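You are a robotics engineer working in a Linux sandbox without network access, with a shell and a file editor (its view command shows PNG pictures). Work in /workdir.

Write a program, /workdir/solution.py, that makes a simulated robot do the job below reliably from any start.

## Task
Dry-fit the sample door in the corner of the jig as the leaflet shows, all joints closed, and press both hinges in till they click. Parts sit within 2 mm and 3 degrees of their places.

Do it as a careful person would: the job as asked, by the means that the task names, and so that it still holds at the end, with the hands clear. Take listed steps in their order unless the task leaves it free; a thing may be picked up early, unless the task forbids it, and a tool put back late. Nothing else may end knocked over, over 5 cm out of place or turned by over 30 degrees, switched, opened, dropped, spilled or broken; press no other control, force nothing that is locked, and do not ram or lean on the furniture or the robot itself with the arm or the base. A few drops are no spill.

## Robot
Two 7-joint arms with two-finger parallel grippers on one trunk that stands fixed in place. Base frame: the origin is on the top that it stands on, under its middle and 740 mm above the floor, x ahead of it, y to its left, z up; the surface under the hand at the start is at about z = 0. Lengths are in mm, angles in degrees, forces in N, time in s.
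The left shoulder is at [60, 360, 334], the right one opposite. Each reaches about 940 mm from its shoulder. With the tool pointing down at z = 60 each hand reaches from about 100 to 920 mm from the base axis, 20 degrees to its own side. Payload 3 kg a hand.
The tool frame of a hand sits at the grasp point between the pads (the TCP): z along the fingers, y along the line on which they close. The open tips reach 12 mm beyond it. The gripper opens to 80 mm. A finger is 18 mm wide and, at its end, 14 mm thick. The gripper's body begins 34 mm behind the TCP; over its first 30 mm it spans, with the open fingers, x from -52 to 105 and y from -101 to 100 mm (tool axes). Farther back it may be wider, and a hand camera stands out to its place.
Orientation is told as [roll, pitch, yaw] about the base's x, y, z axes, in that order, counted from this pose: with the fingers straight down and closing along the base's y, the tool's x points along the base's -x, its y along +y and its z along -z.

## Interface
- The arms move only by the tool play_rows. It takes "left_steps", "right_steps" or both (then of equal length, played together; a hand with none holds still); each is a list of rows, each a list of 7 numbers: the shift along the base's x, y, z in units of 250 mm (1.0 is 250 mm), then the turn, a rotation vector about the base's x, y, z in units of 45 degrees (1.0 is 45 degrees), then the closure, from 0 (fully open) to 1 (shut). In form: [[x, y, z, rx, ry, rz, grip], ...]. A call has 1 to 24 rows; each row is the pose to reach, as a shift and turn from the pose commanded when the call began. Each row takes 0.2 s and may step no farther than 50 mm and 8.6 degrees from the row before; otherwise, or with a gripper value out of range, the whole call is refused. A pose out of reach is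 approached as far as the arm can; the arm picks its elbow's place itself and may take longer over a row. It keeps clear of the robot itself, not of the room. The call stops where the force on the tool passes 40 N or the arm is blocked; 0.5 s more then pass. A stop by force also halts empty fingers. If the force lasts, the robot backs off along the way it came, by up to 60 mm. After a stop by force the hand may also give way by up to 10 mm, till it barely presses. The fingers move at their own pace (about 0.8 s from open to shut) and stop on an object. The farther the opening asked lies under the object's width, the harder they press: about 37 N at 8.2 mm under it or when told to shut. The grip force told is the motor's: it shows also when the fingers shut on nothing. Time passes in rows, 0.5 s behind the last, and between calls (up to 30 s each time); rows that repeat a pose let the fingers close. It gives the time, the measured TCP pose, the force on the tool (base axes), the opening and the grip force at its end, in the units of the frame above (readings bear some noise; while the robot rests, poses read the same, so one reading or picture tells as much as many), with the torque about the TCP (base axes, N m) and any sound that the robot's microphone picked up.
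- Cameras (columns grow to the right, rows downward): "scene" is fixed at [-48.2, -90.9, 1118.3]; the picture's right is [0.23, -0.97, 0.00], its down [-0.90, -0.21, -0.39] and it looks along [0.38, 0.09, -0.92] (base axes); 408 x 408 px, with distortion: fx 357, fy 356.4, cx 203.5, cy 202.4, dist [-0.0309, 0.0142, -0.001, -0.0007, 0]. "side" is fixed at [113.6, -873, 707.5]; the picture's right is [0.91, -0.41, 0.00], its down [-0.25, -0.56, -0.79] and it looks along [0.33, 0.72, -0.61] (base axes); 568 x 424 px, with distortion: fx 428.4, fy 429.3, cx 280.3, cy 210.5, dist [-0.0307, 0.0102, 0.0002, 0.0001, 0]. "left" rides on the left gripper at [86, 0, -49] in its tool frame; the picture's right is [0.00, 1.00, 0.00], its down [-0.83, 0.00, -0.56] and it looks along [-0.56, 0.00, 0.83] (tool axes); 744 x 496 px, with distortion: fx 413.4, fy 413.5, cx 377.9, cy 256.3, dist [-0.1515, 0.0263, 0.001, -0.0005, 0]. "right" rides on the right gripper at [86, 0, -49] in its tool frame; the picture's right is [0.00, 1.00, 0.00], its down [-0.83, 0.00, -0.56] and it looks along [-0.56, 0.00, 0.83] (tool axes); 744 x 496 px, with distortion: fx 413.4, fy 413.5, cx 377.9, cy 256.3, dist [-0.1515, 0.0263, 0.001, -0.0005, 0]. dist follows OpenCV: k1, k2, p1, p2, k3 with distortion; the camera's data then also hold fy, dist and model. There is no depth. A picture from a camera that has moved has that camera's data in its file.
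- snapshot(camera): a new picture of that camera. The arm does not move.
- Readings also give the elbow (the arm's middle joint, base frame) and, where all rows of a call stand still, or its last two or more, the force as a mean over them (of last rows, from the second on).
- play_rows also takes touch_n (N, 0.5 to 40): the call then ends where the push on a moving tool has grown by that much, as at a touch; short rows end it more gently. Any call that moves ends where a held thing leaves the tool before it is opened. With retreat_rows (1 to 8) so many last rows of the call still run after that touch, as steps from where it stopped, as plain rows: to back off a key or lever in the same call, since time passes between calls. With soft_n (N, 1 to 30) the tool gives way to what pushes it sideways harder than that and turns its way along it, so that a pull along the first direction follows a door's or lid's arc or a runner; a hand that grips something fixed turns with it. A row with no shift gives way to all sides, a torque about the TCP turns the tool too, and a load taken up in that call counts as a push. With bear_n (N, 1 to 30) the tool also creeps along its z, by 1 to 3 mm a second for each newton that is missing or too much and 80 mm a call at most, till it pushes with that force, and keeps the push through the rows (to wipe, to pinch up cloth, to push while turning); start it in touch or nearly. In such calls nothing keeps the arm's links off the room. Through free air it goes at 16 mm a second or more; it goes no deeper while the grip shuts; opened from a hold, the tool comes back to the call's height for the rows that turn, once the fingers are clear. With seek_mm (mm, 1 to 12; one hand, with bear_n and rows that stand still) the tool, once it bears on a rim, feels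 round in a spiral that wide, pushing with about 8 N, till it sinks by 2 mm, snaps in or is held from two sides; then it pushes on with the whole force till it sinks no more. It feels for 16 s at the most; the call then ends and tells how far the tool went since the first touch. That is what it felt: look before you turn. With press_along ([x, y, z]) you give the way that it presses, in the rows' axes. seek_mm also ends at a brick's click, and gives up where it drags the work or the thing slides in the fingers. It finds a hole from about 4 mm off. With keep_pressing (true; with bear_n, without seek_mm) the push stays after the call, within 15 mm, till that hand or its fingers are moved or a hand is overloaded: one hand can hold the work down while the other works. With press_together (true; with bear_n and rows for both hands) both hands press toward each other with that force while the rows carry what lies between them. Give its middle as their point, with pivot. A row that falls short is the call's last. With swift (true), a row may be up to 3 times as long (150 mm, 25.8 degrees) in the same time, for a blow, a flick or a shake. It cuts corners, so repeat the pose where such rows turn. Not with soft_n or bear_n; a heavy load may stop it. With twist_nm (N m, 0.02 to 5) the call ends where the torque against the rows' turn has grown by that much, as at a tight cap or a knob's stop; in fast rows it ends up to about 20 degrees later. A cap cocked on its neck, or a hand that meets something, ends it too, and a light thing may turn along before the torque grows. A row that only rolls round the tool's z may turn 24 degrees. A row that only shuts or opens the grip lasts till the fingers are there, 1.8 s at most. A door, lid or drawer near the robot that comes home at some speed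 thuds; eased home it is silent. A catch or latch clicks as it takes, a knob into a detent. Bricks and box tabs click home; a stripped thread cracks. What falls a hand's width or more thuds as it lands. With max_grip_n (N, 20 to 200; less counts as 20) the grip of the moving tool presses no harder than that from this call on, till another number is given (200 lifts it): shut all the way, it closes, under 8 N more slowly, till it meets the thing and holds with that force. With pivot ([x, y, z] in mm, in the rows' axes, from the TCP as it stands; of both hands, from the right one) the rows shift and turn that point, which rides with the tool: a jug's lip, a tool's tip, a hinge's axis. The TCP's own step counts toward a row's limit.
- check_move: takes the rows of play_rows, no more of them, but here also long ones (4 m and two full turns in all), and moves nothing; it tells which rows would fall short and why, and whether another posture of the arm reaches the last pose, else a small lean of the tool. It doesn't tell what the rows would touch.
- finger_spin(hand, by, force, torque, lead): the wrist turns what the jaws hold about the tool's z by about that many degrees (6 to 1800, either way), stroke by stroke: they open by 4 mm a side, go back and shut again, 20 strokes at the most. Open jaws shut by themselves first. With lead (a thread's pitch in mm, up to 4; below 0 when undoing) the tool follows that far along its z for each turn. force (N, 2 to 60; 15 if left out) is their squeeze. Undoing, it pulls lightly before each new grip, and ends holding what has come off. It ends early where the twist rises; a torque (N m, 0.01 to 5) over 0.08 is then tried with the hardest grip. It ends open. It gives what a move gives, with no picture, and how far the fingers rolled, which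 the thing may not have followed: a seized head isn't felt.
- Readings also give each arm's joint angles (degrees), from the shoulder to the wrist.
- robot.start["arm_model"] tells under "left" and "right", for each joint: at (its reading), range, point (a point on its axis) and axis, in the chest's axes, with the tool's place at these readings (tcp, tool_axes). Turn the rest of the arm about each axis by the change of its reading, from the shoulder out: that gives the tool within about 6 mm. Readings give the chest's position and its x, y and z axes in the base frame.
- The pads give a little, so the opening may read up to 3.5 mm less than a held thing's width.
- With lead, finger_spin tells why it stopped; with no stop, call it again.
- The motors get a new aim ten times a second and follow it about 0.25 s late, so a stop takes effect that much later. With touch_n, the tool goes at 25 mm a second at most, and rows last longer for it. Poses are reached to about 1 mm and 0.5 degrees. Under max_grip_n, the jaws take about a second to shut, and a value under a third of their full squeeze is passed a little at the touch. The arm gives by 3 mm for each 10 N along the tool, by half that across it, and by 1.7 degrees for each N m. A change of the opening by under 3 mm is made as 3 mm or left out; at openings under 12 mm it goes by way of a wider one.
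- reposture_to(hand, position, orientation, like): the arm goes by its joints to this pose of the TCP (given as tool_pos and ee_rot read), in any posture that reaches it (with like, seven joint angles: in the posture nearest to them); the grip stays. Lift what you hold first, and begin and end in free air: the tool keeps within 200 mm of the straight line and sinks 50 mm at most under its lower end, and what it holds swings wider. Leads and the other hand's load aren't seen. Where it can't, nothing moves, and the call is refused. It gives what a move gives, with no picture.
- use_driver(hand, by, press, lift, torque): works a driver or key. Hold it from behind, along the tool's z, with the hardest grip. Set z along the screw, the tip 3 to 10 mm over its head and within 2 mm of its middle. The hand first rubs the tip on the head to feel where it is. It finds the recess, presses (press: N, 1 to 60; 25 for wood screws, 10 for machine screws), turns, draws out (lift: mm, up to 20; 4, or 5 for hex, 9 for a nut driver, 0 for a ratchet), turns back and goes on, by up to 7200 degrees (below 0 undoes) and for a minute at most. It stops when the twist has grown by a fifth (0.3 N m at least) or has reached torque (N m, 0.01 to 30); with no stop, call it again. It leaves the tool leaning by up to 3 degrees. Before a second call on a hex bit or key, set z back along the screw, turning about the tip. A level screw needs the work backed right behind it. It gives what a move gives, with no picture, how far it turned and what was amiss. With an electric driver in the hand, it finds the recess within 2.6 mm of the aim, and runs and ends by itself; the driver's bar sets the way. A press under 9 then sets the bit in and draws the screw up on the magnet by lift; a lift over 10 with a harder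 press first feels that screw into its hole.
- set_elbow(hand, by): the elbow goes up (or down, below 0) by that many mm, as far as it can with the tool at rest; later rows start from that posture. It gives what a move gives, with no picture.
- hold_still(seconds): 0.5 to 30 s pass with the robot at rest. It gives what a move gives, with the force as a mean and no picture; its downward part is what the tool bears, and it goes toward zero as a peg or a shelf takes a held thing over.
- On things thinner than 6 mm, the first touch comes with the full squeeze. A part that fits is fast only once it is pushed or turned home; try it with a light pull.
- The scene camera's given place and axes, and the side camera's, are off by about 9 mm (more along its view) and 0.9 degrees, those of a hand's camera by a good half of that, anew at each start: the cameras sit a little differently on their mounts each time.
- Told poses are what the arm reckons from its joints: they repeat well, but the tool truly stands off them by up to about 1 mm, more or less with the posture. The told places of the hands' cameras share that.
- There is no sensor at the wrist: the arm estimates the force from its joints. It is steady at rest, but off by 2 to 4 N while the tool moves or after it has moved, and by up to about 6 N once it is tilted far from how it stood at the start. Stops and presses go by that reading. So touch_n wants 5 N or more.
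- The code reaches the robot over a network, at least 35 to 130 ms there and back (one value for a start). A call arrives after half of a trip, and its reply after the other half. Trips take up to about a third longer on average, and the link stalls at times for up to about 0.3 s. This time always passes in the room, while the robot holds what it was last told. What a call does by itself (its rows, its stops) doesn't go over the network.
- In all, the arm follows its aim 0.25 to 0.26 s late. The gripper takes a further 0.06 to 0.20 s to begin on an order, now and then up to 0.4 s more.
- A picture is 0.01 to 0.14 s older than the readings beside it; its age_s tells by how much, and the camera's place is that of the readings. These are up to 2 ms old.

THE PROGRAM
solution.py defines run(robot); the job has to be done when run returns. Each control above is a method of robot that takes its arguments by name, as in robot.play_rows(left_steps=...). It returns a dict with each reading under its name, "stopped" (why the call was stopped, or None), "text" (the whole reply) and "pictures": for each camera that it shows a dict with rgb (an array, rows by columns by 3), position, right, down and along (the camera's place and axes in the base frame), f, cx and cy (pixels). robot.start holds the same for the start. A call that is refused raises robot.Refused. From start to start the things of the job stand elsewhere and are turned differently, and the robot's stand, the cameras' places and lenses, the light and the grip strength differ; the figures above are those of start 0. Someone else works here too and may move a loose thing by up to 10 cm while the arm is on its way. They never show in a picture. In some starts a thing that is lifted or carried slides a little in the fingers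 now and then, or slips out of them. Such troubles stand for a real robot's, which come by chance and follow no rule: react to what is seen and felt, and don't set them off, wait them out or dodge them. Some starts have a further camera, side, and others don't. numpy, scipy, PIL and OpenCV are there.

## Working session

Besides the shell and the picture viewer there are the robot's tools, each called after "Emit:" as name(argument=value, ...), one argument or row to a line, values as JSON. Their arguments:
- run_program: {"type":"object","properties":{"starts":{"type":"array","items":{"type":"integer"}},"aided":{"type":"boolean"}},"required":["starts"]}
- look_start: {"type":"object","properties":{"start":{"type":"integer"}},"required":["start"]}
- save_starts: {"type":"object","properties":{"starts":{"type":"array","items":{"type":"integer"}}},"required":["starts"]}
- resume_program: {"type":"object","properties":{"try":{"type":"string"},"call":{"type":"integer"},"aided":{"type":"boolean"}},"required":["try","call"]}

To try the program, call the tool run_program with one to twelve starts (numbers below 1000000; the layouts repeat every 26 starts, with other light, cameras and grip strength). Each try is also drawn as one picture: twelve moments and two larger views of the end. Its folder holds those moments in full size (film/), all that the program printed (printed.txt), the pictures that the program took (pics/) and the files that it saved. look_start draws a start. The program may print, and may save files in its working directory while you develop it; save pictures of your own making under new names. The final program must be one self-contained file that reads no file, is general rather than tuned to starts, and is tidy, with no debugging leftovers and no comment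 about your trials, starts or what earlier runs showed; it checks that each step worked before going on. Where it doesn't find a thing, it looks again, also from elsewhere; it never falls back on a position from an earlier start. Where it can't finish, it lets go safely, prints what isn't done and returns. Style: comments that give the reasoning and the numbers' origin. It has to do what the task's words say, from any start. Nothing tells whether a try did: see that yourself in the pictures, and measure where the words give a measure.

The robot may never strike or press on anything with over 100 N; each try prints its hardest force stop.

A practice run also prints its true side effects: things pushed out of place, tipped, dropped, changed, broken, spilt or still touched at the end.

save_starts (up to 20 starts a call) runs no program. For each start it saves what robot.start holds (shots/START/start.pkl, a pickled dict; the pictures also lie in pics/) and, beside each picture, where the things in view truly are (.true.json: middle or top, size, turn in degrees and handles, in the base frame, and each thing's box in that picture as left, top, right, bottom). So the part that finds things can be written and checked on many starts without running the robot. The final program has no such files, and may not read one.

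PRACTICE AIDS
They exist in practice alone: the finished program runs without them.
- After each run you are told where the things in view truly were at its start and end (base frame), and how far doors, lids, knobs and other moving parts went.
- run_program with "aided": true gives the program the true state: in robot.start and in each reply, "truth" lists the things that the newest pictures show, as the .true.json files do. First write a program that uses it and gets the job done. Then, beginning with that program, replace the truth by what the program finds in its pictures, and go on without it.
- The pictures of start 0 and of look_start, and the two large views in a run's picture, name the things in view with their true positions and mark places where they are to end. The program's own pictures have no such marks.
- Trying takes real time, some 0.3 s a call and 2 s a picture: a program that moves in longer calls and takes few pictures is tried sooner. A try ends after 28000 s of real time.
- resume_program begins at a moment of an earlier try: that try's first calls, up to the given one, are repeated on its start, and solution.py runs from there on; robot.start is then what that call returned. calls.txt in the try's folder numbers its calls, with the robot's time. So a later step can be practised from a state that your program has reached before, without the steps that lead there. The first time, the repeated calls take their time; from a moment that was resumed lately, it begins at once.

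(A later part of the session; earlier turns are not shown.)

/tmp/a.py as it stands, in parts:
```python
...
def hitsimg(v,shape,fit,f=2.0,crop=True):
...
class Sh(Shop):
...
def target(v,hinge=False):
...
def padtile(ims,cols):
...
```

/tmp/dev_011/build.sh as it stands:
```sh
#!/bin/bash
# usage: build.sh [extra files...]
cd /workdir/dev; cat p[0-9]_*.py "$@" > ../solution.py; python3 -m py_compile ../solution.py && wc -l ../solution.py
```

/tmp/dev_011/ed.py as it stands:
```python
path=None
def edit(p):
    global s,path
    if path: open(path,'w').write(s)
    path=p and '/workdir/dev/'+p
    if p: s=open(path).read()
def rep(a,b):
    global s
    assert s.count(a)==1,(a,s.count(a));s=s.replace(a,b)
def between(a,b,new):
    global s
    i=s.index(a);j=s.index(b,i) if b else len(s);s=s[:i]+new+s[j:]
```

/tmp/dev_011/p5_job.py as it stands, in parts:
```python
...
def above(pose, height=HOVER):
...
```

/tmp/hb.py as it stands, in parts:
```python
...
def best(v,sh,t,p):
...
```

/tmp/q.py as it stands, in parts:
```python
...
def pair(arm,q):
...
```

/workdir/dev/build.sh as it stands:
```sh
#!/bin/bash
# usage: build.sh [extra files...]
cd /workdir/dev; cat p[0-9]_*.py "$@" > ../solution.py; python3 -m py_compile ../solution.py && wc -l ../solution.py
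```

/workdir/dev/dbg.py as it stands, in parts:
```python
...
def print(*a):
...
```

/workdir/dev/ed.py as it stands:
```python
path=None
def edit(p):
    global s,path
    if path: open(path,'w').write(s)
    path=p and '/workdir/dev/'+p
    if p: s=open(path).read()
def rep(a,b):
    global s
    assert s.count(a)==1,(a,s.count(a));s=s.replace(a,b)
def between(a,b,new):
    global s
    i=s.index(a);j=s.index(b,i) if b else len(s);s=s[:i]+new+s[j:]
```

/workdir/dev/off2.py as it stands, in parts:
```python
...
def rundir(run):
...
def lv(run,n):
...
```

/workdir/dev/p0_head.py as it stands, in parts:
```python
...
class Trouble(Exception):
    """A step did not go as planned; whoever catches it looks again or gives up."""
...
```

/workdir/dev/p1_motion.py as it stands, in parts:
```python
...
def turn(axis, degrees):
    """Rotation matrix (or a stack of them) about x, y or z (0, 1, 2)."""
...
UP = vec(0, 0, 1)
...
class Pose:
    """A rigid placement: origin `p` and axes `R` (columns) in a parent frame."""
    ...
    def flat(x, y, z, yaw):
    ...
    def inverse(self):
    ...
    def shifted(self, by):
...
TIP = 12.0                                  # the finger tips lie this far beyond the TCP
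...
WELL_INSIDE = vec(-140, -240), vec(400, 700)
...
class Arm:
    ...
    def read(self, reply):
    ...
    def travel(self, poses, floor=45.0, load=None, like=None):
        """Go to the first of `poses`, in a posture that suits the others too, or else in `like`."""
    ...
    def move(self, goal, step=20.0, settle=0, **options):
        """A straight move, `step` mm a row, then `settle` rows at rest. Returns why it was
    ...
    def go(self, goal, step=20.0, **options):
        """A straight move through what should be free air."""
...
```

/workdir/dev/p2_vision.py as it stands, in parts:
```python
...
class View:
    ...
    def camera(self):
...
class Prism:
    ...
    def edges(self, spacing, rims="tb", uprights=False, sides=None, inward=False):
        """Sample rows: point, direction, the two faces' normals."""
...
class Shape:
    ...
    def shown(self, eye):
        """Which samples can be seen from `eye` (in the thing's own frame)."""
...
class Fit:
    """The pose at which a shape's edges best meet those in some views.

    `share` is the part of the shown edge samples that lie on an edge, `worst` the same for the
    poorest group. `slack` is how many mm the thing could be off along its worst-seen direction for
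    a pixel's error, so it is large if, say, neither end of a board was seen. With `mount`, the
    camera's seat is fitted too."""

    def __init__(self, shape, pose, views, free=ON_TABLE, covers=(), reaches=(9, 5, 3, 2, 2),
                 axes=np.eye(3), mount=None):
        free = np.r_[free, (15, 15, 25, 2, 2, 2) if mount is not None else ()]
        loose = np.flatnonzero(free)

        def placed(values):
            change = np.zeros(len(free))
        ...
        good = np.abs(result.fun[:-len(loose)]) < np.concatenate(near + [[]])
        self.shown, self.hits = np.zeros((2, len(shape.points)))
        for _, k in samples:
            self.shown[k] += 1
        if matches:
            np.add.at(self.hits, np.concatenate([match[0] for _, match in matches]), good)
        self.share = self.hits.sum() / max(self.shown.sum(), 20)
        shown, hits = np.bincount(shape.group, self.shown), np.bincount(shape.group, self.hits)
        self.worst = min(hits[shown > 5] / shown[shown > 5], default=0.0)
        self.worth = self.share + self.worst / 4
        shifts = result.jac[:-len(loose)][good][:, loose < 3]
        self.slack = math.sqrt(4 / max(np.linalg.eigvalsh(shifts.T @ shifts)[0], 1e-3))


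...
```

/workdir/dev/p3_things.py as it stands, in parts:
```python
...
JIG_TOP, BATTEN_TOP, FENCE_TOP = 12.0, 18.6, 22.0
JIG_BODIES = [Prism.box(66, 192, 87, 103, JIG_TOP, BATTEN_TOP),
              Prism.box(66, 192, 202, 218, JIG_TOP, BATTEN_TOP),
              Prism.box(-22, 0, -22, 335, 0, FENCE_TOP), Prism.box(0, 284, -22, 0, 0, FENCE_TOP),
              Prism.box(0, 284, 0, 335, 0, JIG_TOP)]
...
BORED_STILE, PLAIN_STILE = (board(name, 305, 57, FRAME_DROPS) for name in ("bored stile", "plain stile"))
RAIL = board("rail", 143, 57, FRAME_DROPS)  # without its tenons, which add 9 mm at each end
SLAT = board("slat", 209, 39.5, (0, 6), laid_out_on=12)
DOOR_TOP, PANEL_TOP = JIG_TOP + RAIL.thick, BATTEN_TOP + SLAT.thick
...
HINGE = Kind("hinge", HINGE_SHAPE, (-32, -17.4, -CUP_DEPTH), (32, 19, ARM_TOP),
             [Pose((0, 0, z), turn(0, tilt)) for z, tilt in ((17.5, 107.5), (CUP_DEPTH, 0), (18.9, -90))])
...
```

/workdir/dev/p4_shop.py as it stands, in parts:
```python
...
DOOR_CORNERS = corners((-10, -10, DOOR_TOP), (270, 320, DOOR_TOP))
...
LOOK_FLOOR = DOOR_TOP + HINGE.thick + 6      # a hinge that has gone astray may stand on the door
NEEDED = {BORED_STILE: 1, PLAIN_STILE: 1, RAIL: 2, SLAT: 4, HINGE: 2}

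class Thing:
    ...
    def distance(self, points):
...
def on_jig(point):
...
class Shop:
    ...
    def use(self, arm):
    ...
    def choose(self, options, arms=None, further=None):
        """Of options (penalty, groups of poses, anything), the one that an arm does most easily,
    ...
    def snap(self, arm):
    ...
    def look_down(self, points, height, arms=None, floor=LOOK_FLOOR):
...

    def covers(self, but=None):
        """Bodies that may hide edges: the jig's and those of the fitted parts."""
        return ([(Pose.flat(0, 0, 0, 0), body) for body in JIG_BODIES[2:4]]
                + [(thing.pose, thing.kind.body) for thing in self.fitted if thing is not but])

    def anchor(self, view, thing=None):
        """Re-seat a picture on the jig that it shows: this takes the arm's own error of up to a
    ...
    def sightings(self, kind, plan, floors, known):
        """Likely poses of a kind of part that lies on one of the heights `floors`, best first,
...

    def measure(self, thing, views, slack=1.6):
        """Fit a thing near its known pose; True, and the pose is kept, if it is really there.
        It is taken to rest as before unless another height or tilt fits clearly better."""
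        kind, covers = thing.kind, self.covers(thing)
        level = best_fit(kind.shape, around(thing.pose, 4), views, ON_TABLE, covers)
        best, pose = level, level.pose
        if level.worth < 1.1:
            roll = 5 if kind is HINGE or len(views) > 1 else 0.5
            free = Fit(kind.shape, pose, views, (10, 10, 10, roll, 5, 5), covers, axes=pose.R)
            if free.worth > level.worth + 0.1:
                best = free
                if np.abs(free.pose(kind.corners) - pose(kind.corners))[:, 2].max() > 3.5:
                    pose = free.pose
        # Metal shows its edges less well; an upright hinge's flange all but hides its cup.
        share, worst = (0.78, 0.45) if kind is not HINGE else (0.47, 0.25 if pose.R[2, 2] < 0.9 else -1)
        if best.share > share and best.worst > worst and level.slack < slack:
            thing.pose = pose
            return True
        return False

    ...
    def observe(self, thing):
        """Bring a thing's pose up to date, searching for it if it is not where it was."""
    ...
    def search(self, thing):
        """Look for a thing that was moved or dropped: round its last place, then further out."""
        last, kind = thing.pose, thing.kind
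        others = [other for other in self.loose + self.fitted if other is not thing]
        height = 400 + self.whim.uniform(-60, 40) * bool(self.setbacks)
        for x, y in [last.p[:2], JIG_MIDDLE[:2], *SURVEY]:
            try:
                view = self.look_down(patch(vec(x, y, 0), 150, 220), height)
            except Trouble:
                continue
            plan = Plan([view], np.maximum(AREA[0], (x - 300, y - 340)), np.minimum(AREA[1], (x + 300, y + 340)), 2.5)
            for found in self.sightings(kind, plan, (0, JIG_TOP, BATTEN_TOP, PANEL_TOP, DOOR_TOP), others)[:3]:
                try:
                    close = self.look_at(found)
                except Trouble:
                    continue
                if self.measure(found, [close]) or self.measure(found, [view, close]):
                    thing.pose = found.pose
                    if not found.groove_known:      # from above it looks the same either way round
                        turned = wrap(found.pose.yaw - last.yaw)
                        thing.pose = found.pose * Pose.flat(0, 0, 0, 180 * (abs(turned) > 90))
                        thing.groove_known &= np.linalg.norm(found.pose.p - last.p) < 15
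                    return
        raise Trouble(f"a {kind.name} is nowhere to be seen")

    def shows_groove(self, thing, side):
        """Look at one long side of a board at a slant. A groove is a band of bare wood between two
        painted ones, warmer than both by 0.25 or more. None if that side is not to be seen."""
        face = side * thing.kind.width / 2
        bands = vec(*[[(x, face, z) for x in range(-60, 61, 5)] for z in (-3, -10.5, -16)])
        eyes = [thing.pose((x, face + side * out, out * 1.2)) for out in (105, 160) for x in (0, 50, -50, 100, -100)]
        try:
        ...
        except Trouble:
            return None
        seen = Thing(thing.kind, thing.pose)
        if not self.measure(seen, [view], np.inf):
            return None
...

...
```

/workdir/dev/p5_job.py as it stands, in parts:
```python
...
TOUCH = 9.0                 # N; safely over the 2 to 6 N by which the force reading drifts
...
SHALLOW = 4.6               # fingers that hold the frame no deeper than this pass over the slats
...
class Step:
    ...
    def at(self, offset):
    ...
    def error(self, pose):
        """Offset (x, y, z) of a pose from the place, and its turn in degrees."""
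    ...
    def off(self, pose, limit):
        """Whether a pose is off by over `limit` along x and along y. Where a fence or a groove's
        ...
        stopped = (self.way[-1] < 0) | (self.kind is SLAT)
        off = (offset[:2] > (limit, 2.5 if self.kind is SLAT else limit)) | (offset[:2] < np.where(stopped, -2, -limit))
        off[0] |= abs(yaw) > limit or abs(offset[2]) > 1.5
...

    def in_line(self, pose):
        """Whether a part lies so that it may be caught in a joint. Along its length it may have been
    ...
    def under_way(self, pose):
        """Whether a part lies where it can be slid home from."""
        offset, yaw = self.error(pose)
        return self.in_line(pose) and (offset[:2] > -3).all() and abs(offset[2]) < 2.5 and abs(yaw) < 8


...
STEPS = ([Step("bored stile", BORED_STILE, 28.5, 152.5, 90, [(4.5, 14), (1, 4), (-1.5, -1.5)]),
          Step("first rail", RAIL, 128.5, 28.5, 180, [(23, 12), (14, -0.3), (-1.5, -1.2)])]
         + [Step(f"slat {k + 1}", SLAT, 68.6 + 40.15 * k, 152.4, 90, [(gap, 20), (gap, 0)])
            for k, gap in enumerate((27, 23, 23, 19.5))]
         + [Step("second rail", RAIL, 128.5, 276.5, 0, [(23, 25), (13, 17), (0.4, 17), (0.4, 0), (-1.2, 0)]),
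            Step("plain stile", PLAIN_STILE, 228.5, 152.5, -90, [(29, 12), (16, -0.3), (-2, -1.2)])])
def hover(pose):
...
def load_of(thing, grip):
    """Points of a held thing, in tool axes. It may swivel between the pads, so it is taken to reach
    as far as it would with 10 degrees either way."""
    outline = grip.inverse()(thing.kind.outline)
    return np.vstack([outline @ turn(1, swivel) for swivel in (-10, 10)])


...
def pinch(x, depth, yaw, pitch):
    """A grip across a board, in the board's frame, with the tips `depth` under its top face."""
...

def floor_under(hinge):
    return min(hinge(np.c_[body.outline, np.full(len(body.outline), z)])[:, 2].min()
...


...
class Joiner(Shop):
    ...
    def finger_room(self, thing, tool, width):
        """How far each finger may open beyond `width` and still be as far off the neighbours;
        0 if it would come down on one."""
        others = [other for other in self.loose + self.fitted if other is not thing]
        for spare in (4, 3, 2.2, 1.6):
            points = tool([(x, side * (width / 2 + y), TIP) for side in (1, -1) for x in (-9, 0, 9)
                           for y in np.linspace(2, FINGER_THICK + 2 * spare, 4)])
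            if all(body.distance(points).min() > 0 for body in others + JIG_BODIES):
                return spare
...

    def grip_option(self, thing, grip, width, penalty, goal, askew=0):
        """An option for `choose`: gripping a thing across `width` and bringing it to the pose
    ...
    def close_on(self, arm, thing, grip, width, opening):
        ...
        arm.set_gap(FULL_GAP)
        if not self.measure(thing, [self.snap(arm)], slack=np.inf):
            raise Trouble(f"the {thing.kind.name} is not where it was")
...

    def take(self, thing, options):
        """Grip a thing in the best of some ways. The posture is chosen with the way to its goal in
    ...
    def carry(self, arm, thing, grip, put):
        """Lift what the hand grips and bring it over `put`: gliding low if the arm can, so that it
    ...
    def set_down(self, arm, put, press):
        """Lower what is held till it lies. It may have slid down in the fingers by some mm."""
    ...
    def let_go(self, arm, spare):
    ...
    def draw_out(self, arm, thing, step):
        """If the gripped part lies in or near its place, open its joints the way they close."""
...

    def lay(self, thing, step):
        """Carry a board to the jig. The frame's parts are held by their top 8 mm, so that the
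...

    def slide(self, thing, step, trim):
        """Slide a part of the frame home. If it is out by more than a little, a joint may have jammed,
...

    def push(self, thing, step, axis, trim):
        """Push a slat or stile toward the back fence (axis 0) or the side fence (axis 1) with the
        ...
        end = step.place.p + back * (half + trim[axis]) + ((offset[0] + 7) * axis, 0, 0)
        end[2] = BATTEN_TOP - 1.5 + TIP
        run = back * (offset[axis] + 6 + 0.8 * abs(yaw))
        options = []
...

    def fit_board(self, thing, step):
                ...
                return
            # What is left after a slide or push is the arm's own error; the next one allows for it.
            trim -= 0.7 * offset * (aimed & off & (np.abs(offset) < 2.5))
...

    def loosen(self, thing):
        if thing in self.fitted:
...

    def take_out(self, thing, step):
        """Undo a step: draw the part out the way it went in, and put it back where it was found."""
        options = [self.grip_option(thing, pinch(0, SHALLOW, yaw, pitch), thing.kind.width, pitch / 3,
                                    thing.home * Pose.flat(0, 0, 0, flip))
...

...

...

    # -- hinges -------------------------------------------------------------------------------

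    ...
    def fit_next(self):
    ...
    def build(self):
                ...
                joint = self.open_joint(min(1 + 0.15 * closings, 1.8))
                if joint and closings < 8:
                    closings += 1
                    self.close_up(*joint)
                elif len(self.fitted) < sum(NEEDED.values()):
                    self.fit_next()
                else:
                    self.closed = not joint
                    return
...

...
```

```bash
cd /workdir; mkdir -p dev/old22; cp dev/p?_*.py dev/old22/; cat > /tmp/e1.py <<'E'
exec(open('/workdir/dev/ed.py').read())
edit('p2_vision.py')
rep('''    `share` is the part of the shown edge samples that lie on an edge, `worst` the same for the
    poorest group. `slack` is how many mm the thing could be off along its worst-seen direction for
    a pixel's error, so it is large if, say, neither end of a board was seen. With `mount`, the
    camera's seat is fitted too."""''','''    `share` is the part of the shown edge samples that lie on an edge, `shares` the same for each
    group that shows, `worst` the least of these. `slack` is how many mm the thing could be off along
    its worst-seen direction for a pixel's error, so it is large if, say, neither end of a board was
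    seen. With `mount`, the camera's seat is fitted too."""''')
rep('''        self.worst = min(hits[shown > 5] / shown[shown > 5], default=0.0)
''','''        self.shares = hits[shown > 5] / shown[shown > 5]
        self.worst = min(self.shares, default=0.0)
''')
edit('p4_shop.py')
rep('''    def covers(self, but=None):''','''    def others(self, thing):
        return [other for other in self.loose + self.fitted if other is not thing]

    def covers(self, but=None):''')
rep('''    def measure(self, thing, views, slack=1.6):
        """Fit a thing near its known pose; True, and the pose is kept, if it is really there.
        It is taken to rest as before unless another height or tilt fits clearly better."""''',
'''    def measure(self, thing, views, partly=False):
        """Fit a thing near its known pose; True, and the pose is kept, if it is really there.
        It is taken to rest as before unless another height or tilt fits clearly better. A picture
        that shows it only `partly` can confirm its pose, but not move it far."""''')
rep("[:, 2].max() > 3.5:","[:, 2].max() > 4.8:")
rep('''        if best.share > share and best.worst > worst and level.slack < slack:
''','''        pinned = level.slack < 1.6 or partly and np.linalg.norm(pose.p - thing.pose.p) < 6
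        apart = all(other.distance(pose(kind.middle)) > 0 for other in self.fitted if other is not thing)
        if best.share > share and best.worst > worst and pinned and apart:
''')
rep('''        others = [other for other in self.loose + self.fitted if other is not thing]
        height = 400''','''        height = 400''')
rep('''            for found in self.sightings(kind, plan, (0, JIG_TOP, BATTEN_TOP, PANEL_TOP, DOOR_TOP), others)[:3]:
''','''            for found in self.sightings(kind, plan, FLOORS, self.others(thing))[:3]:
''')
rep('''NEEDED = {''','''FLOORS = 0, JIG_TOP, BATTEN_TOP, PANEL_TOP, DOOR_TOP        # what a dropped part may lie on
NEEDED = {''')
rep("if not self.measure(seen, [view], np.inf):","if not self.measure(seen, [view], partly=True):")
edit('p5_job.py')
rep('''(offset[:2] < np.where(stopped, -2, -limit))''','''(offset[:2] < -np.maximum(limit, 2 * stopped))''')
rep('''        """Whether a part lies where it can be slid home from."""
        offset, yaw = self.error(pose)
        return self.in_line(pose) and (offset[:2] > -3).all() and abs(offset[2]) < 2.5 and abs(yaw) < 8
''','''        """Whether a part lies where it can be slid home from. The last slat may have tipped over
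        the battens' ends."""
        offset, yaw = self.error(pose)
        return self.in_line(pose) and (offset > (-3, -3, -5)).all() and offset[2] < 2.5 and abs(yaw) < 8
''')
rep('''    as far as it would with 10 degrees either way."""''','''    as far as it would with 20 degrees either way; soon after that it meets the hand's body."""''')
rep("for swivel in (-10, 10)])","for swivel in (-20, 20)])")
rep('''        others = [other for other in self.loose + self.fitted if other is not thing]
        for spare in (4, 3, 2.2, 1.6):''','''        for spare in (4, 3, 2.2, 1.6):''')
rep("for body in others + JIG_BODIES):","for body in self.others(thing) + JIG_BODIES):")
rep("[self.snap(arm)], slack=np.inf):","[self.snap(arm)], partly=True):")
between("    def lay(self, thing, step):","    def slide(self",'''    def drag_shifts(self, thing):
        """Some shifts along the table that would take a board to where it is easy to grip, with
        their costs. On the way it may shove other loose boards, and nothing else."""
        kind, shifts = thing.kind, []
        rim = thing.pose(kind.shape.points - UP * kind.thick / 3)
        for way, far in itertools.product(range(0, 360, 30), (30, 60, 100, 150)):
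            shift = turn(2, way)[:, 0] * far
            swept = np.vstack([rim + shift * share for share in np.linspace(0.1, 1, 10)])
            met = [body for body in self.others(thing) + JIG_BODIES
                   if body.distance(swept).min() < min(0, body.distance(rim).min()) - 1]
            middle, frame = thing.pose.p + shift, self.arms[0].frame
            cost = far / 50 + 10 * (not self.finger_room(thing, thing.pose.shifted(shift) * pinch(0, 5, 0, 0), kind.width + 10))
            cost += sum(4 if body in self.loose and body.kind is not HINGE else 30 for body in met)
            cost += 30 * (self.room.distance(frame(swept), True).min() < min(10, self.room.distance(frame(rim), True).min()))
            cost += np.abs(middle[:2] - np.clip(middle[:2], *WELL_INSIDE)).sum() / 15
            cost += sum(max(0, 280 - np.linalg.norm((frame(middle) - arm.shoulder)[:2])) for arm in self.arms) / 12
            shifts.append((cost + self.whim.uniform(0, self.setbacks), shift))
        return sorted(shifts, key=lambda pair: pair[0])[:6]

    def drag(self, thing):
        """Where there is no room to grip a board, the shut fingers bear on its top with some 12 N
        and slide it out: their rubber holds it better than the table does."""
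        options = []
        for (cost, shift), x, heading, pitch in itertools.product(self.drag_shifts(thing), (0, -0.3, 0.3),
                                                                  range(0, 360, 45), (0, 20, 40)):
            start = thing.pose * pinch(x * thing.kind.length, 0, heading, pitch)
            options.append((cost + abs(x) * 15 + pitch / 15,
                            [[hover(start), start, start.shifted(shift), hover(start.shifted(shift))]]))
        arm, (_, (poses,)) = self.choose(options)
        _, start, end, _ = poses
        self.use(arm)
        arm.travel(poses)
        arm.closure = 1.0
        arm.go(above(start, 15), settle=2)
        if not arm.move(above(start, -12), 3, touch_n=TOUCH):
            raise Trouble(f"the {thing.kind.name} is not under the fingers")
        arm.move(above(arm.aim, -4), 2)
        arm.move(arm.aim.shifted(end.p - start.p), 5, touch_n=20)
        thing.pose = thing.pose.shifted((arm.pose.p - start.p) * (1, 1, 0))
        arm.go(hover(arm.aim), 20)

    def board_options(self, thing, step, goals):
        """Grips on a board for which the fingers have room, with the poses `goals` to bring it to.
        The frame's parts are held by their top 8 mm, so that the fingers clear fence and battens.
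        A board that is held off its middle tends to swivel, but one right under a shoulder is
        reached only near an end."""
        kind, options = thing.kind, []
        for goal, x, yaw, pitch in itertools.product(goals, (0, -15, 15, -30, 30, -45, 45, -60, 60, -80, 80),
                                                     (0, 180), (0, 12, -10, 18, 24, 34, -20)):
            if kind is not SLAT:
                depth = SHALLOW if step.in_line(thing.pose) else 8
            elif x * goal.R[1, 0] > 70:     # here and near the middle, the fingers miss rest and battens
                x, depth = math.copysign(87, x), 8.5
            else:
                depth = 8.5 if abs(x) <= 15 else 5
            spot = thing.pose((x, 0, 0))
            grip = pinch(x, min(depth, spot[2] - JIG_TOP * on_jig(spot) - 1), yaw, pitch)
            if abs(x) < kind.length / 2 - 10 and self.finger_room(thing, thing.pose * grip, kind.width):
                penalty = abs(pitch) / 5 + min(abs(x) / 12, 4) + abs(x) / 60 + 3 * (depth < 8)
                options.append(self.grip_option(thing, grip, kind.width, penalty, goal))
        return options

    def move_board(self, thing, step, goal, flips):
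        """Carry a board to a pose, either way round if it `flips`, and set it down without letting go."""
        goals = [goal * Pose.flat(0, 0, 0, 180 * k) for k in range(1 + flips)]
        try:
            arm, grip, put = self.take(thing, self.board_options(thing, step, goals))
        except OutOfReach:
            self.drag(thing)
            raise Trouble(f"the {thing.kind.name} had to be dragged out first") from None
        self.draw_out(arm, thing, step)
        self.loosen(thing)
        self.carry(arm, thing, grip, put)
        self.set_down(arm, put, 0.5)
        return arm, grip

    def lay(self, thing, step):
        """Bring a board to the jig. A slat goes on into the rail's groove before it is let go, since
        the last one would tip off the battens' ends."""
        arm, grip = self.move_board(thing, step, step.at(step.way[0]), step.kind is SLAT)
        if step.kind is SLAT:
            arm.move(arm.aim.shifted((*(step.way[1] - step.way[0]), 0)), 3, touch_n=TOUCH)
        laid = arm.pose * grip.inverse()
        thing.pose = Pose.flat(*laid.p[:2], step.place.p[2], laid.yaw)
        self.let_go(arm, 1.5 if step.kind is SLAT else 2.2)

    def take_out(self, thing, step):
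        """Undo a step: draw the part out the way it went in, and put it back where it was found."""
        arm, grip = self.move_board(thing, step, thing.home, True)
        thing.pose = Pose.flat(*thing.home.p, (arm.pose * grip.inverse()).yaw)
        self.let_go(arm, 2.2)

''')
rep('''        end[2] = BATTEN_TOP - 1.5 + TIP
''','''        end[2] = TIP + (JIG_TOP + 2.5 if tipped(thing) else BATTEN_TOP - 1.5)
''')
rep('''def floor_under(hinge):''','''def tipped(thing):
    return thing.pose.R[2, 2] < math.cos(math.radians(4))


def floor_under(hinge):''')
between("            # What is left after a slide or push","    def loosen(",'''            if (aimed & (offset > 2.5)).any():
                thing.groove_known &= step.kind in (BORED_STILE, SLAT)
                raise Trouble(f"the {step.name} has jammed")
            # What is left after a slide or push is the arm's own error; the next one allows for it.
            trim -= 0.7 * offset * (aimed & off & (offset > -2.5))
            aimed[:] = False
            if not step.under_way(thing.pose):
                self.lay(thing, step)
                continue
            if step.kind is SLAT:
                axis = int(offset[1] > 2.5 and not (tipped(thing) and offset[0] > 2.5))
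                self.push(thing, step, axis, trim)
                aimed[axis] = True
            else:
                self.slide(thing, step, trim)
                aimed[:] = True
            nudges += 1
        raise Trouble(f"the {step.name} could not be fitted")

    # -- keeping the door together ------------------------------------------------------------

''')
between('''    def take_out(self, thing, step):
        """Undo a step: draw the part out the way it went in, and put it back where it was found."""
        options''',"    # -- hinges ---",'''    def locate(self, thing, step, view, covers):
        """Whether a picture of the door shows a fitted part in its place, or else shoved along its
        joints; its pose is then kept. Only the edges that no other part touches can be judged. A slat
        is not tried sideways, since its beads look like joints."""
        found = []
        askew = [(0, 0)] if step.kind is SLAT else itertools.product((0, 9), (0, 9, -9))
        for (x, yaw), y in itertools.product(askew, range(0, 100, 9)):
            fit = Fit(step.kind.shape, step.at((x, y)) * Pose.flat(0, 0, 0, yaw), [view], (5, 5, 0, 0, 0, 2), covers)
            if all(fit.shares > 0.35) and x == y == yaw == 0:
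                found = [fit]
                break
            if all(fit.shares > 0.5) and fit.hits.sum() > 5:
                found.append(fit)
        if found:
            thing.pose = max(found, key=lambda fit: fit.hits.sum() - 0.6 * fit.shown.sum()).pose
        return bool(found)

    def review(self):
        """Look at the door so far. If a part has been knocked out of it, those that came later are
        taken out too, so that the work can go on from there in the leaflet's order."""
        begun, boards = [], self.boards
        if self.target:
            self.observe(self.target)
            begun = [(self.target.pose, self.target.kind.body)]
            if self.target.kind is not HINGE and on_jig(self.target.pose.p):
                boards.append(self.target)
        view = self.look_down(DOOR_CORNERS, 300)
        self.anchor(view, self.target)
        for k, (thing, step) in enumerate(zip(self.boards, STEPS)):
            if not self.locate(thing, step, view, self.covers(thing) + begun):
                self.search(thing)
            if not step.under_way(thing.pose):
                for later in list(zip(boards, STEPS))[:k:-1]:
                    self.take_out(*later)
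                self.loosen(thing)
                self.target = thing
                return

    def open_joint(self, limit):
        """The part to bear on if a joint has opened by over `limit`, as (thing, step, axis), or None.
        Toward the back fence, the outermost stile or slat drives all the others before it. Gaps of
        up to 4 mm in an unfinished frame are closed by the steps to come; a finished one holds its
        slats and the rails' ends."""
        parts = list(zip(self.boards, STEPS))
        finished = len(parts) == len(STEPS)
        parts = [(thing, step) for thing, step in parts if not (finished and step.kind is SLAT)]
        for thing, step in parts:
            if step.off(thing.pose, limit if finished else 4)[1]:
                return thing, step, 1
        parts = [(thing, step) for thing, step in parts if step.kind is not RAIL]
        if any(step.off(thing.pose, limit if finished else 4)[0] for thing, step in parts):
            return *parts[-1], 0
        return None

    def close_up(self, thing, step, axis):
        if step.kind in (BORED_STILE, SLAT):        # hinges or neighbours leave no room for a grip
            self.push(thing, step, axis, np.minimum(step.way[-1], 0))
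        else:
            self.slide(thing, step, np.zeros(2))

''')
rep('''                if joint and closings < 8:
''','''                if joint and closings < 7:
''')
rep('''                    self.fit_next()
                else:''','''                    self.fit_next()
                    closings = 0
                else:''')
edit(None)
E
python3 /tmp/e1.py && dev/build.sh; cat > /tmp/rv2.py <<'E'
exec(open('/tmp/a.py').read())
import os
class J(Joiner):
    def __init__(s,v): Sh.__init__(s,v)
for run in sys.argv[1:]:
    for f in sorted(glob.glob(rundir(run)+'/v*.pkl')):
        n=int(f[-7:-4])
        if n<20: continue
        v=lv(run,n)
        if abs(v.camera.p[2]-300)>22 or not any(x[2] for x in v.things): continue
        sh=J(v);sh.anchor(v);out=[];t0=time.time()
        begun=[(t.pose,t.kind.body) for t in sh.loose if on_jig(t.pose.p)]
        for t,s in zip(sh.boards,STEPS):
            ok=sh.locate(t,s,v,sh.covers(t)+begun);o,y=s.error(t.pose)
            if not ok or np.abs(o).max()>1.5 or abs(y)>1.5: out.append('%s[%s %.1f %.1f %.1f]'%(s.name,ok,o[0],o[1],y))
        j=sh.open_joint(1)
        if out or j: print(run,n,len(sh.boards),*out,'->',j and (j[1].name,j[2]),'%.1fs'%(time.time()-t0))
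E
(python3 /tmp/rv2.py 22_108 22_112 22_114 22_115 22_116 22_117 > /tmp/r1 &  python3 /tmp/rv2.py 22_119 22_120 22_121 22_123 22_124 22_126 > /tmp/r2; wait); cat /tmp/r1 /tmp/r2
```

```text
1951 ../solution.py
22_114 59 6 bored stile[True 0.3 2.5 -0.2] slat 1[True -1.0 6.9 0.3] slat 2[True 0.5 11.4 0.4] slat 3[True -0.7 14.6 0.1] -> ('slat 1', 1) 0.8s
22_114 62 6 bored stile[True 0.1 2.3 -0.3] slat 1[True -0.9 7.2 0.2] slat 2[True 0.6 11.5 0.0] slat 3[True -0.1 14.7 0.1] -> ('slat 1', 1) 0.6s
22_114 71 6 bored stile[True 0.1 2.4 -0.4] slat 1[True -0.8 7.0 0.2] slat 2[True 0.5 11.4 0.1] slat 3[True -0.4 14.6 0.1] -> ('slat 1', 1) 0.8s
22_114 79 6 bored stile[True 1.0 1.9 -0.0] slat 1[True -0.1 6.2 0.3] slat 2[True -0.1 11.2 0.3] slat 3[True 0.1 14.6 0.2] -> ('slat 1', 1) 0.6s
22_114 82 6 bored stile[True 0.0 2.5 -0.4] slat 1[True -0.6 7.1 0.1] slat 2[False -0.1 -0.0 0.3] slat 3[True 0.1 14.7 0.1] -> ('slat 1', 1) 0.9s
22_114 85 6 bored stile[True 0.7 2.1 -0.3] slat 1[True -0.2 6.4 0.1] slat 2[True -0.0 11.0 0.1] slat 3[True -0.1 14.2 0.1] -> ('slat 1', 1) 0.7s
22_114 93 6 bored stile[True 0.5 2.8 -0.4] slat 1[True -0.7 7.3 0.2] slat 2[True 0.8 11.8 0.1] slat 3[True -0.2 15.0 0.1] -> ('slat 1', 1) 0.6s
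22_114 103 6 bored stile[True 0.1 2.0 -0.2] slat 1[True -0.9 6.5 0.4] slat 2[True 0.3 11.0 0.3] slat 3[True -1.0 14.1 0.1] -> ('slat 1', 1) 0.7s
22_114 113 6 bored stile[True 1.0 2.1 -0.3] slat 1[True -0.2 6.5 0.2] slat 2[True 1.0 11.0 0.2] slat 3[True 0.1 14.3 0.0] -> ('slat 1', 1) 0.6s
22_114 124 6 bored stile[True 0.4 2.5 -0.2] slat 1[True -1.4 7.2 0.2] slat 2[True 0.6 11.6 0.3] slat 3[True -0.7 14.9 0.2] -> ('slat 1', 1) 1.0s
22_114 140 6 bored stile[True 0.8 2.1 -0.3] slat 1[True -0.4 6.5 0.2] slat 2[True 0.9 11.0 0.2] slat 3[True -0.1 14.3 0.1] -> ('slat 1', 1) 0.6s
22_114 145 6 bored stile[True 0.5 2.2 -0.2] slat 1[True -0.2 6.9 0.3] slat 2[True -0.0 11.2 0.1] slat 3[True 0.7 14.6 0.2] -> ('slat 1', 1) 0.8s
22_114 155 6 slat 1[True -0.8 6.6 0.3] slat 2[True 0.4 11.4 0.2] slat 3[True -0.8 14.3 0.2] -> ('slat 1', 1) 0.7s
22_116 96 8 -> ('bored stile', 1) 0.2s
22_116 97 8 -> ('bored stile', 1) 0.2s
22_117 45 4 slat 1[True 0.0 1.6 -0.1] slat 2[True -0.5 2.0 0.3] -> None 0.1s
22_117 50 5 slat 2[True 0.0 1.8 -0.1] slat 3[True -0.3 1.7 0.0] -> None 0.1s
22_117 56 6 slat 1[True 0.0 1.5 -0.0] slat 2[True -0.0 1.9 0.0] slat 3[True 0.0 1.8 -0.1] slat 4[True -1.8 1.1 -0.0] -> None 0.1s
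22_117 66 7 slat 4[True -1.8 0.7 -0.0] -> None 0.1s
22_119 52 6 slat 4[True -0.6 1.6 0.3] -> None 0.1s
22_119 91 6 slat 4[True -0.6 1.6 0.3] -> None 0.2s
22_120 89 8 -> ('bored stile', 1) 0.2s
22_121 65 5 first rail[True 3.0 0.4 0.1] slat 1[True -0.0 2.0 0.1] slat 2[True -0.0 5.5 0.1] slat 3[True -0.7 8.9 0.4] -> ('slat 2', 1) 0.4s
22_121 69 5 first rail[True 2.6 -0.2 0.1] slat 1[True -0.0 1.9 0.0] slat 2[True -0.0 4.9 0.1] slat 3[True -1.2 8.6 0.6] -> ('slat 2', 1) 0.4s
22_121 73 5 first rail[True 2.6 0.0 0.1] slat 1[True -0.0 2.0 0.2] slat 2[True -0.0 5.4 0.1] slat 3[True -1.0 8.8 0.4] -> ('slat 2', 1) 0.4s
22_121 80 5 first rail[True 2.5 0.3 0.0] slat 1[True -0.0 2.4 0.1] slat 2[True -0.0 5.6 0.1] slat 3[True -0.9 9.0 0.5] -> ('slat 2', 1) 0.4s
22_121 84 5 first rail[True 1.9 -0.1 0.0] slat 1[True -0.0 2.2 0.2] slat 2[True -0.0 5.7 0.2] slat 3[True -1.4 9.0 0.5] -> ('slat 2', 1) 0.4s
22_121 88 5 first rail[True 2.1 -0.0 0.1] slat 1[True -0.0 2.1 0.1] slat 2[True -0.0 5.7 0.2] slat 3[True -1.3 8.9 0.4] -> ('slat 2', 1) 0.4s
22_121 95 5 first rail[True 1.9 -0.1 0.0] slat 1[True -0.0 2.2 0.2] slat 2[True -0.0 5.6 0.1] slat 3[True -1.4 8.9 0.4] -> ('slat 2', 1) 0.4s
22_121 100 6 slat 1[True -0.0 2.3 0.1] slat 2[True -0.0 5.7 0.0] slat 3[True -1.2 9.0 0.2] -> ('slat 2', 1) 0.4s
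22_121 109 6 slat 1[True -0.0 2.4 0.1] slat 2[True -0.0 5.7 0.1] slat 3[True -1.3 9.0 0.2] -> ('slat 2', 1) 0.4s
22_123 49 5 slat 3[True -0.3 1.6 0.2] -> None 0.1s
22_123 56 6 slat 3[True -0.0 1.8 0.4] -> None 0.1s
22_124 97 7 second rail[True 3.3 14.8 9.7] -> ('second rail', 1) 0.1s
22_124 133 7 second rail[True 3.8 17.9 10.8] -> ('second rail', 1) 2.9s
22_124 140 7 first rail[True 2.0 1.0 0.1] slat 4[True 2.1 1.4 0.1] second rail[True 5.8 19.4 10.4] -> ('second rail', 1) 2.8s
22_124 146 7 first rail[True 0.9 1.7 0.1] slat 4[True 2.2 1.8 0.1] second rail[True 5.7 19.6 10.5] -> ('second rail', 1) 2.7s
22_124 167 7 first rail[True 1.8 1.3 0.0] slat 3[True -1.5 0.1 0.0] slat 4[True 2.0 1.4 -0.0] second rail[True 5.9 19.6 10.5] -> ('second rail', 1) 2.9s
22_124 187 7 first rail[True 3.5 1.2 -0.6] slat 3[True 5.1 -0.0 -1.1] slat 4[True -4.6 -0.0 1.7] -> ('slat 4', 0) 0.2s
22_124 193 8 bored stile[True -0.2 10.1 -0.1] -> ('bored stile', 1) 3.2s
22_124 202 8 bored stile[True -0.4 9.9 -0.0] -> ('bored stile', 1) 3.9s
22_124 207 8 bored stile[True -0.6 10.0 -0.1] -> ('bored stile', 1) 3.0s
22_124 212 8 bored stile[True -0.6 10.0 -0.1] -> ('bored stile', 1) 2.7s
22_124 217 8 bored stile[True -0.6 10.2 0.1] -> ('bored stile', 1) 3.2s
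22_124 220 8 bored stile[True -0.6 9.9 -0.0] -> ('bored stile', 1) 3.0s
22_124 225 8 bored stile[True -0.6 10.1 -0.2] -> ('bored stile', 1) 3.0s
22_124 230 8 bored stile[True -0.5 10.0 -0.1] -> ('bored stile', 1) 2.9s
22_124 235 8 bored stile[True -0.2 9.8 -0.0] -> ('bored stile', 1) 3.7s
22_124 240 8 bored stile[True -0.7 9.8 -0.0] -> ('bored stile', 1) 0.2s
22_126 53 6 slat 4[True -1.7 0.5 -0.2] -> None 0.1s
```

```bash
cd /workdir; cat > /tmp/rv3.py <<'E'
exec(open('/tmp/a.py').read())
class J(Joiner):
    def __init__(s,v): Sh.__init__(s,v)
ims=[]
for run,n,k in (('22_124',187,4),('22_124',187,5),('22_114',82,3),('22_117',56,5)):
    v=lv(run,n);sh=J(v);sh.anchor(v)
    for i,(t,s) in enumerate(zip(sh.boards,STEPS)):
        if i==k:
            fit=Fit(s.kind.shape,s.place,[v],(5,5,0,0,0,2),sh.covers(t));print(s.error(fit.pose),fit.shares,[ (x.kind.name,x.pose.p) for x in sh.boards]);ims.append(hitsimg(v,s.kind.shape,fit,2.2));break
        sh.locate(t,s,v,sh.covers(t))
padtile(ims,2)
E
python3 /tmp/rv3.py
```

```text
(array([ 5.1 , -0.02,  0.  ]), -1.1446521955334674) [1.] [('bored stile', array([ 27.9, 152.5,  31. ])), ('rail', array([132.03,  29.66,  31.  ])), ('slat', array([ 68.6, 152.4,  24.6])), ('slat', array([108.75, 152.4 ,  24.6 ])), ('slat', array([147.38, 152.46,  24.6 ])), ('slat', array([191.06, 153.8 ,  24.6 ])), ('rail', array([128.09, 276.3 ,  31.  ]))]
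(array([-4.6 , -0.03,  0.  ]), 1.6601245864322465) [1.] [('bored stile', array([ 27.9, 152.5,  31. ])), ('rail', array([132.03,  29.66,  31.  ])), ('slat', array([ 68.6, 152.4,  24.6])), ('slat', array([108.75, 152.4 ,  24.6 ])), ('slat', array([154.  , 152.38,  24.6 ])), ('slat', array([191.06, 153.8 ,  24.6 ])), ('rail', array([128.09, 276.3 ,  31.  ]))]
(array([0.54, 0.  , 0.  ]), 0.13040635282580126) [0. 1.] [('bored stile', array([ 28.54, 154.95,  31.  ])), ('rail', array([128.18,  28.52,  31.  ])), ('slat', array([ 67.95, 159.51,  24.6 ])), ('slat', array([108.67, 152.4 ,  24.6 ])), ('slat', array([148.6 , 167.68,  23.97])), ('slat', array([189.51, 152.74,  24.6 ]))]
(array([-1.77,  1.1 ,  0.  ]), -0.015168759614311966) [1. 1.] [('bored stile', array([ 27.23, 151.84,  31.  ])), ('rail', array([128.22,  27.79,  31.  ])), ('slat', array([ 68.6 , 153.94,  24.6 ])), ('slat', array([108.75, 154.26,  24.6 ])), ('slat', array([148.9 , 154.17,  24.6 ])), ('slat', array([187.3 , 153.58,  24.6 ]))]
```

View /tmp/l.png

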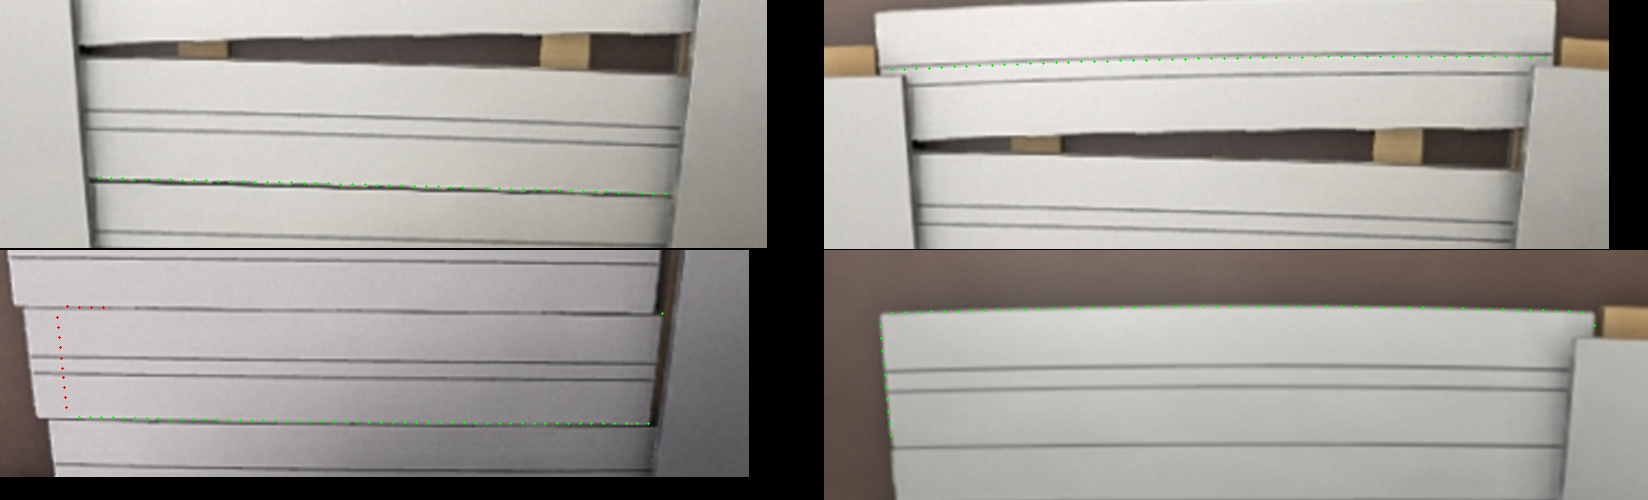

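```bash
cd /workdir; cat > /tmp/e1.py <<'E'
exec(open('/workdir/dev/ed.py').read())
edit('p5_job.py')
between("    def locate(self","    def review(self",'''    def locate(self, thing, step, view, covers):
        """Whether a picture of the door shows a fitted part in its place, or else shoved along its
        joints; its pose is then kept. Only the edges that no other part touches can be judged. An
        inner slat is not tried sideways, since its beads look like edges."""
        askew = itertools.product((0, 9), (0, 9, -9))
        if step.kind is SLAT:
            outermost = not any(later.kind is SLAT for later in self.boards[STEPS.index(step) + 1:])
            askew = [(x, 0) for x in (0, 9, 18, 27) if outermost or x == 0]
        best, most = None, 1.5
        for (x, yaw), y in itertools.product(askew, range(0, 100, 9)):
            fit = Fit(step.kind.shape, step.at((x, y)) * Pose.flat(0, 0, 0, yaw), [view], (5, 5, 0, 0, 0, 2), covers)
            if step.error(fit.pose)[0].min() < -3:
                continue
            if x == y == yaw == 0 and all(fit.shares > 0.35):
                best = fit
                break
            if fit.hits.sum() - 0.6 * fit.shown.sum() > most:
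                best, most = fit, fit.hits.sum() - 0.6 * fit.shown.sum()
        if best:
            thing.pose = best.pose
        return bool(best)

''')
rep("run = back * (offset[axis] + 6 + 0.8 * abs(yaw))","run = back * (max(0, offset[axis]) + 6 + 2 * abs(yaw) * (axis == 0))")
edit(None)
E
python3 /tmp/e1.py && dev/build.sh; (python3 /tmp/rv2.py 22_114 > /tmp/r1 &  python3 /tmp/rv2.py 22_121 22_124 > /tmp/r2; wait); cat /tmp/r1 /tmp/r2 | cut -c1-200; tail -60 runs/022_start119/log.txt | grep -v "^  fit\|^  best" | head -24| cut -c1-170; grep snapshot runs/022_start112/calls.txt | sed -n 22,28p; grep -c . runs/022_start119/calls.txt
```

```text
1956 ../solution.py
22_114 59 6 bored stile[True 0.3 2.5 -0.2] slat 1[True -1.0 6.9 0.3] slat 2[True 0.5 11.4 0.4] slat 3[True -0.7 14.6 0.1] -> ('slat 1', 1) 0.6s
22_114 62 6 bored stile[True 0.1 2.3 -0.3] slat 1[True -0.9 7.2 0.2] slat 2[True 0.6 11.5 0.0] slat 3[True -0.1 14.7 0.1] -> ('slat 1', 1) 0.6s
22_114 71 6 bored stile[True 0.1 2.4 -0.4] slat 1[True -0.8 7.0 0.2] slat 2[True 0.5 11.4 0.1] slat 3[True -0.4 14.6 0.1] -> ('slat 1', 1) 0.6s
22_114 79 6 bored stile[True 1.0 1.9 -0.0] slat 1[True -0.1 6.2 0.3] slat 2[True -0.1 11.2 0.3] slat 3[True 0.1 14.6 0.2] -> ('slat 1', 1) 0.6s
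22_114 82 6 bored stile[True 0.0 2.5 -0.4] slat 1[True -0.6 7.1 0.1] slat 2[True 0.5 11.5 0.2] slat 3[True -0.3 14.7 0.1] -> ('slat 1', 1) 0.6s
22_114 85 6 bored stile[True 0.7 2.1 -0.3] slat 1[True -0.2 6.4 0.1] slat 2[True -0.0 11.0 0.1] slat 3[True -0.1 14.2 0.1] -> ('slat 1', 1) 0.6s
22_114 93 6 bored stile[True 0.5 2.8 -0.4] slat 1[True -0.7 7.3 0.2] slat 2[True 0.8 11.8 0.1] slat 3[True -0.2 15.0 0.1] -> ('slat 1', 1) 0.7s
22_114 103 6 bored stile[True 0.1 2.0 -0.2] slat 1[True -0.9 6.5 0.4] slat 2[True 0.3 11.0 0.3] slat 3[True -1.0 14.1 0.1] -> ('slat 1', 1) 0.7s
22_114 113 6 bored stile[True 1.0 2.1 -0.3] slat 1[True -0.2 6.5 0.2] slat 2[True 1.0 11.0 0.2] slat 3[True 0.1 14.3 0.0] -> ('slat 1', 1) 0.7s
22_114 124 6 bored stile[True 0.4 2.5 -0.2] slat 1[True -1.4 7.2 0.2] slat 2[True 0.6 11.6 0.3] slat 3[True -0.7 14.9 0.2] -> ('slat 1', 1) 0.8s
22_114 140 6 bored stile[True 0.8 2.1 -0.3] slat 1[True -0.4 6.5 0.2] slat 2[True 0.9 11.0 0.2] slat 3[True -0.1 14.3 0.1] -> ('slat 1', 1) 0.6s
22_114 145 6 bored stile[True 0.5 2.2 -0.2] slat 1[True -0.2 6.9 0.3] slat 2[True -0.0 11.2 0.1] slat 3[True 0.7 14.6 0.2] -> ('slat 1', 1) 0.8s
22_114 155 6 slat 1[True -0.8 6.6 0.3] slat 2[True 0.4 11.4 0.2] slat 3[True -0.8 14.3 0.2] -> ('slat 1', 1) 0.7s
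22_121 65 5 first rail[True 3.0 0.4 0.1] slat 1[True -0.0 2.0 0.1] slat 2[True -0.0 5.5 0.1] slat 3[True -0.7 8.9 0.4] -> ('slat 2', 1) 1.4s
22_121 69 5 first rail[True 2.6 -0.2 0.1] slat 1[True -0.0 1.9 0.0] slat 2[True -0.0 4.9 0.1] slat 3[True -1.2 8.6 0.6] -> ('slat 2', 1) 1.4s
22_121 73 5 first rail[True 2.6 0.0 0.1] slat 1[True -0.0 2.0 0.2] slat 2[True -0.0 5.4 0.1] slat 3[True -1.0 8.8 0.4] -> ('slat 2', 1) 1.5s
22_121 80 5 first rail[True 2.5 0.3 0.0] slat 1[True -0.0 2.4 0.1] slat 2[True -0.0 5.6 0.1] slat 3[True -0.9 9.0 0.5] -> ('slat 2', 1) 1.5s
22_121 84 5 first rail[True 1.9 -0.1 0.0] slat 1[True -0.0 2.2 0.2] slat 2[True -0.0 5.7 0.2] slat 3[True -1.4 9.0 0.5] -> ('slat 2', 1) 1.4s
22_121 88 5 first rail[True 2.1 -0.0 0.1] slat 1[True -0.0 2.1 0.1] slat 2[True -0.0 5.7 0.2] slat 3[True -1.3 8.9 0.4] -> ('slat 2', 1) 1.4s
22_121 95 5 first rail[True 1.9 -0.1 0.0] slat 1[True -0.0 2.2 0.2] slat 2[True -0.0 5.6 0.1] slat 3[True -1.4 8.9 0.4] -> ('slat 2', 1) 1.4s
22_121 100 6 slat 1[True -0.0 2.3 0.1] slat 2[True -0.0 5.7 0.0] slat 3[True -1.2 9.0 0.2] -> ('slat 2', 1) 0.4s
22_121 109 6 slat 1[True -0.0 2.4 0.1] slat 2[True -0.0 5.7 0.1] slat 3[True -1.3 9.0 0.2] -> ('slat 2', 1) 0.4s
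22_124 97 7 second rail[True 3.3 14.8 9.7] -> ('second rail', 1) 0.1s
22_124 133 7 second rail[True 3.8 17.9 10.8] -> ('second rail', 1) 3.0s
22_124 140 7 first rail[True 2.0 1.0 0.1] slat 4[True 2.1 1.4 0.1] second rail[True 5.8 19.4 10.4] -> ('second rail', 1) 3.2s
22_124 146 7 first rail[True 0.9 1.7 0.1] slat 4[True 2.2 1.8 0.1] second rail[True 5.7 19.6 10.5] -> ('second rail', 1) 2.9s
22_124 167 7 first rail[True 1.8 1.3 0.0] slat 3[True -1.5 0.1 0.0] slat 4[True 2.0 1.4 -0.0] second rail[True 5.9 19.6 10.5] -> ('second rail', 1) 2.9s
22_124 187 7 first rail[True 3.5 1.2 -0.6] slat 3[True 5.1 -0.0 -1.1] slat 4[True 13.0 1.1 1.7] -> ('slat 4', 0) 1.4s
22_124 193 8 bored stile[True -0.2 10.1 -0.1] -> ('bored stile', 1) 3.2s
22_124 202 8 bored stile[True -0.4 9.9 -0.0] -> ('bored stile', 1) 4.0s
22_124 207 8 bored stile[True -0.6 10.0 -0.1] -> ('bored stile', 1) 3.0s
22_124 212 8 bored stile[True -0.6 10.0 -0.1] -> ('bored stile', 1) 2.9s
22_124 217 8 bored stile[True -0.6 10.2 0.1] -> ('bored stile', 1) 3.2s
22_124 220 8 bored stile[True -0.6 9.9 -0.0] -> ('bored stile', 1) 2.9s
22_124 225 8 bored stile[True -0.6 10.1 -0.2] -> ('bored stile', 1) 3.3s
22_124 230 8 bored stile[True -0.5 10.0 -0.1] -> ('bored stile', 1) 3.4s
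22_124 235 8 bored stile[True -0.2 9.8 -0.0] -> ('bored stile', 1) 4.4s
22_124 240 8 bored stile[True -0.7 9.8 -0.0] -> ('bored stile', 1) 0.2s
 > lay
  TROUBLE no arm reaches there
  TROUBLE no arm reaches there
  side not seen -1
 groove rail [ 258.9 -165.3   19. ] y89.1 t0.0 False
t716 second rail offset [130.45, -441.82, -12.0] yaw 89.13  t0.0
t719 REVIEW (0.4 0.9 -0.0) (-0.1 0.8 -0.2) (0.0 -0.1 0.1) (-0.0 -0.1 -0.2) (-0.0 0.1 0.2) (0.1 1.2 0.1)
  TROUBLE no arm reaches there
  side not seen -1
 groove rail [ 258.9 -166.2   19. ] y88.8 t0.0 False
t728 second rail offset [130.37, -442.66, -12.0] yaw 88.78  t0.0
 > lay
  TROUBLE no arm reaches there
  TROUBLE no arm reaches there
  side not seen -1
 groove rail [ 259.3 -166.    19. ] y88.8 t0.0 False
t735 second rail offset [130.77, -442.47, -12.0] yaw 88.83  t0.0
t741 REVIEW (-0.1 0.2 0.1) (-0.3 0.1 0.0) (-0.0 -0.7 -0.1) (0.0 -0.5 0.0) (0.0 -0.3 0.2) (-0.6 0.8 0.2)
  TROUBLE no arm reaches there
  side not seen -1
  REFUSED l [-38, 4, 32, 163, -13, 70, 32] [-83, 22, 74, 167, -25, 74, 65] own 5 room 52 it found no way there; nothing moved
 groove rail [ 259.2 -165.6   19. ] y88.9 t0.0 False
t756 second rail offset [130.71, -442.11, -12.0] yaw 88.90  t0.0
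 > lay
86 129.1 s snapshot
95 141.5 s snapshot
97 143.6 s snapshot
99 146.4 s snapshot
102 152.4 s snapshot
107 158.9 s snapshot
110 164.5 s snapshot
546
```

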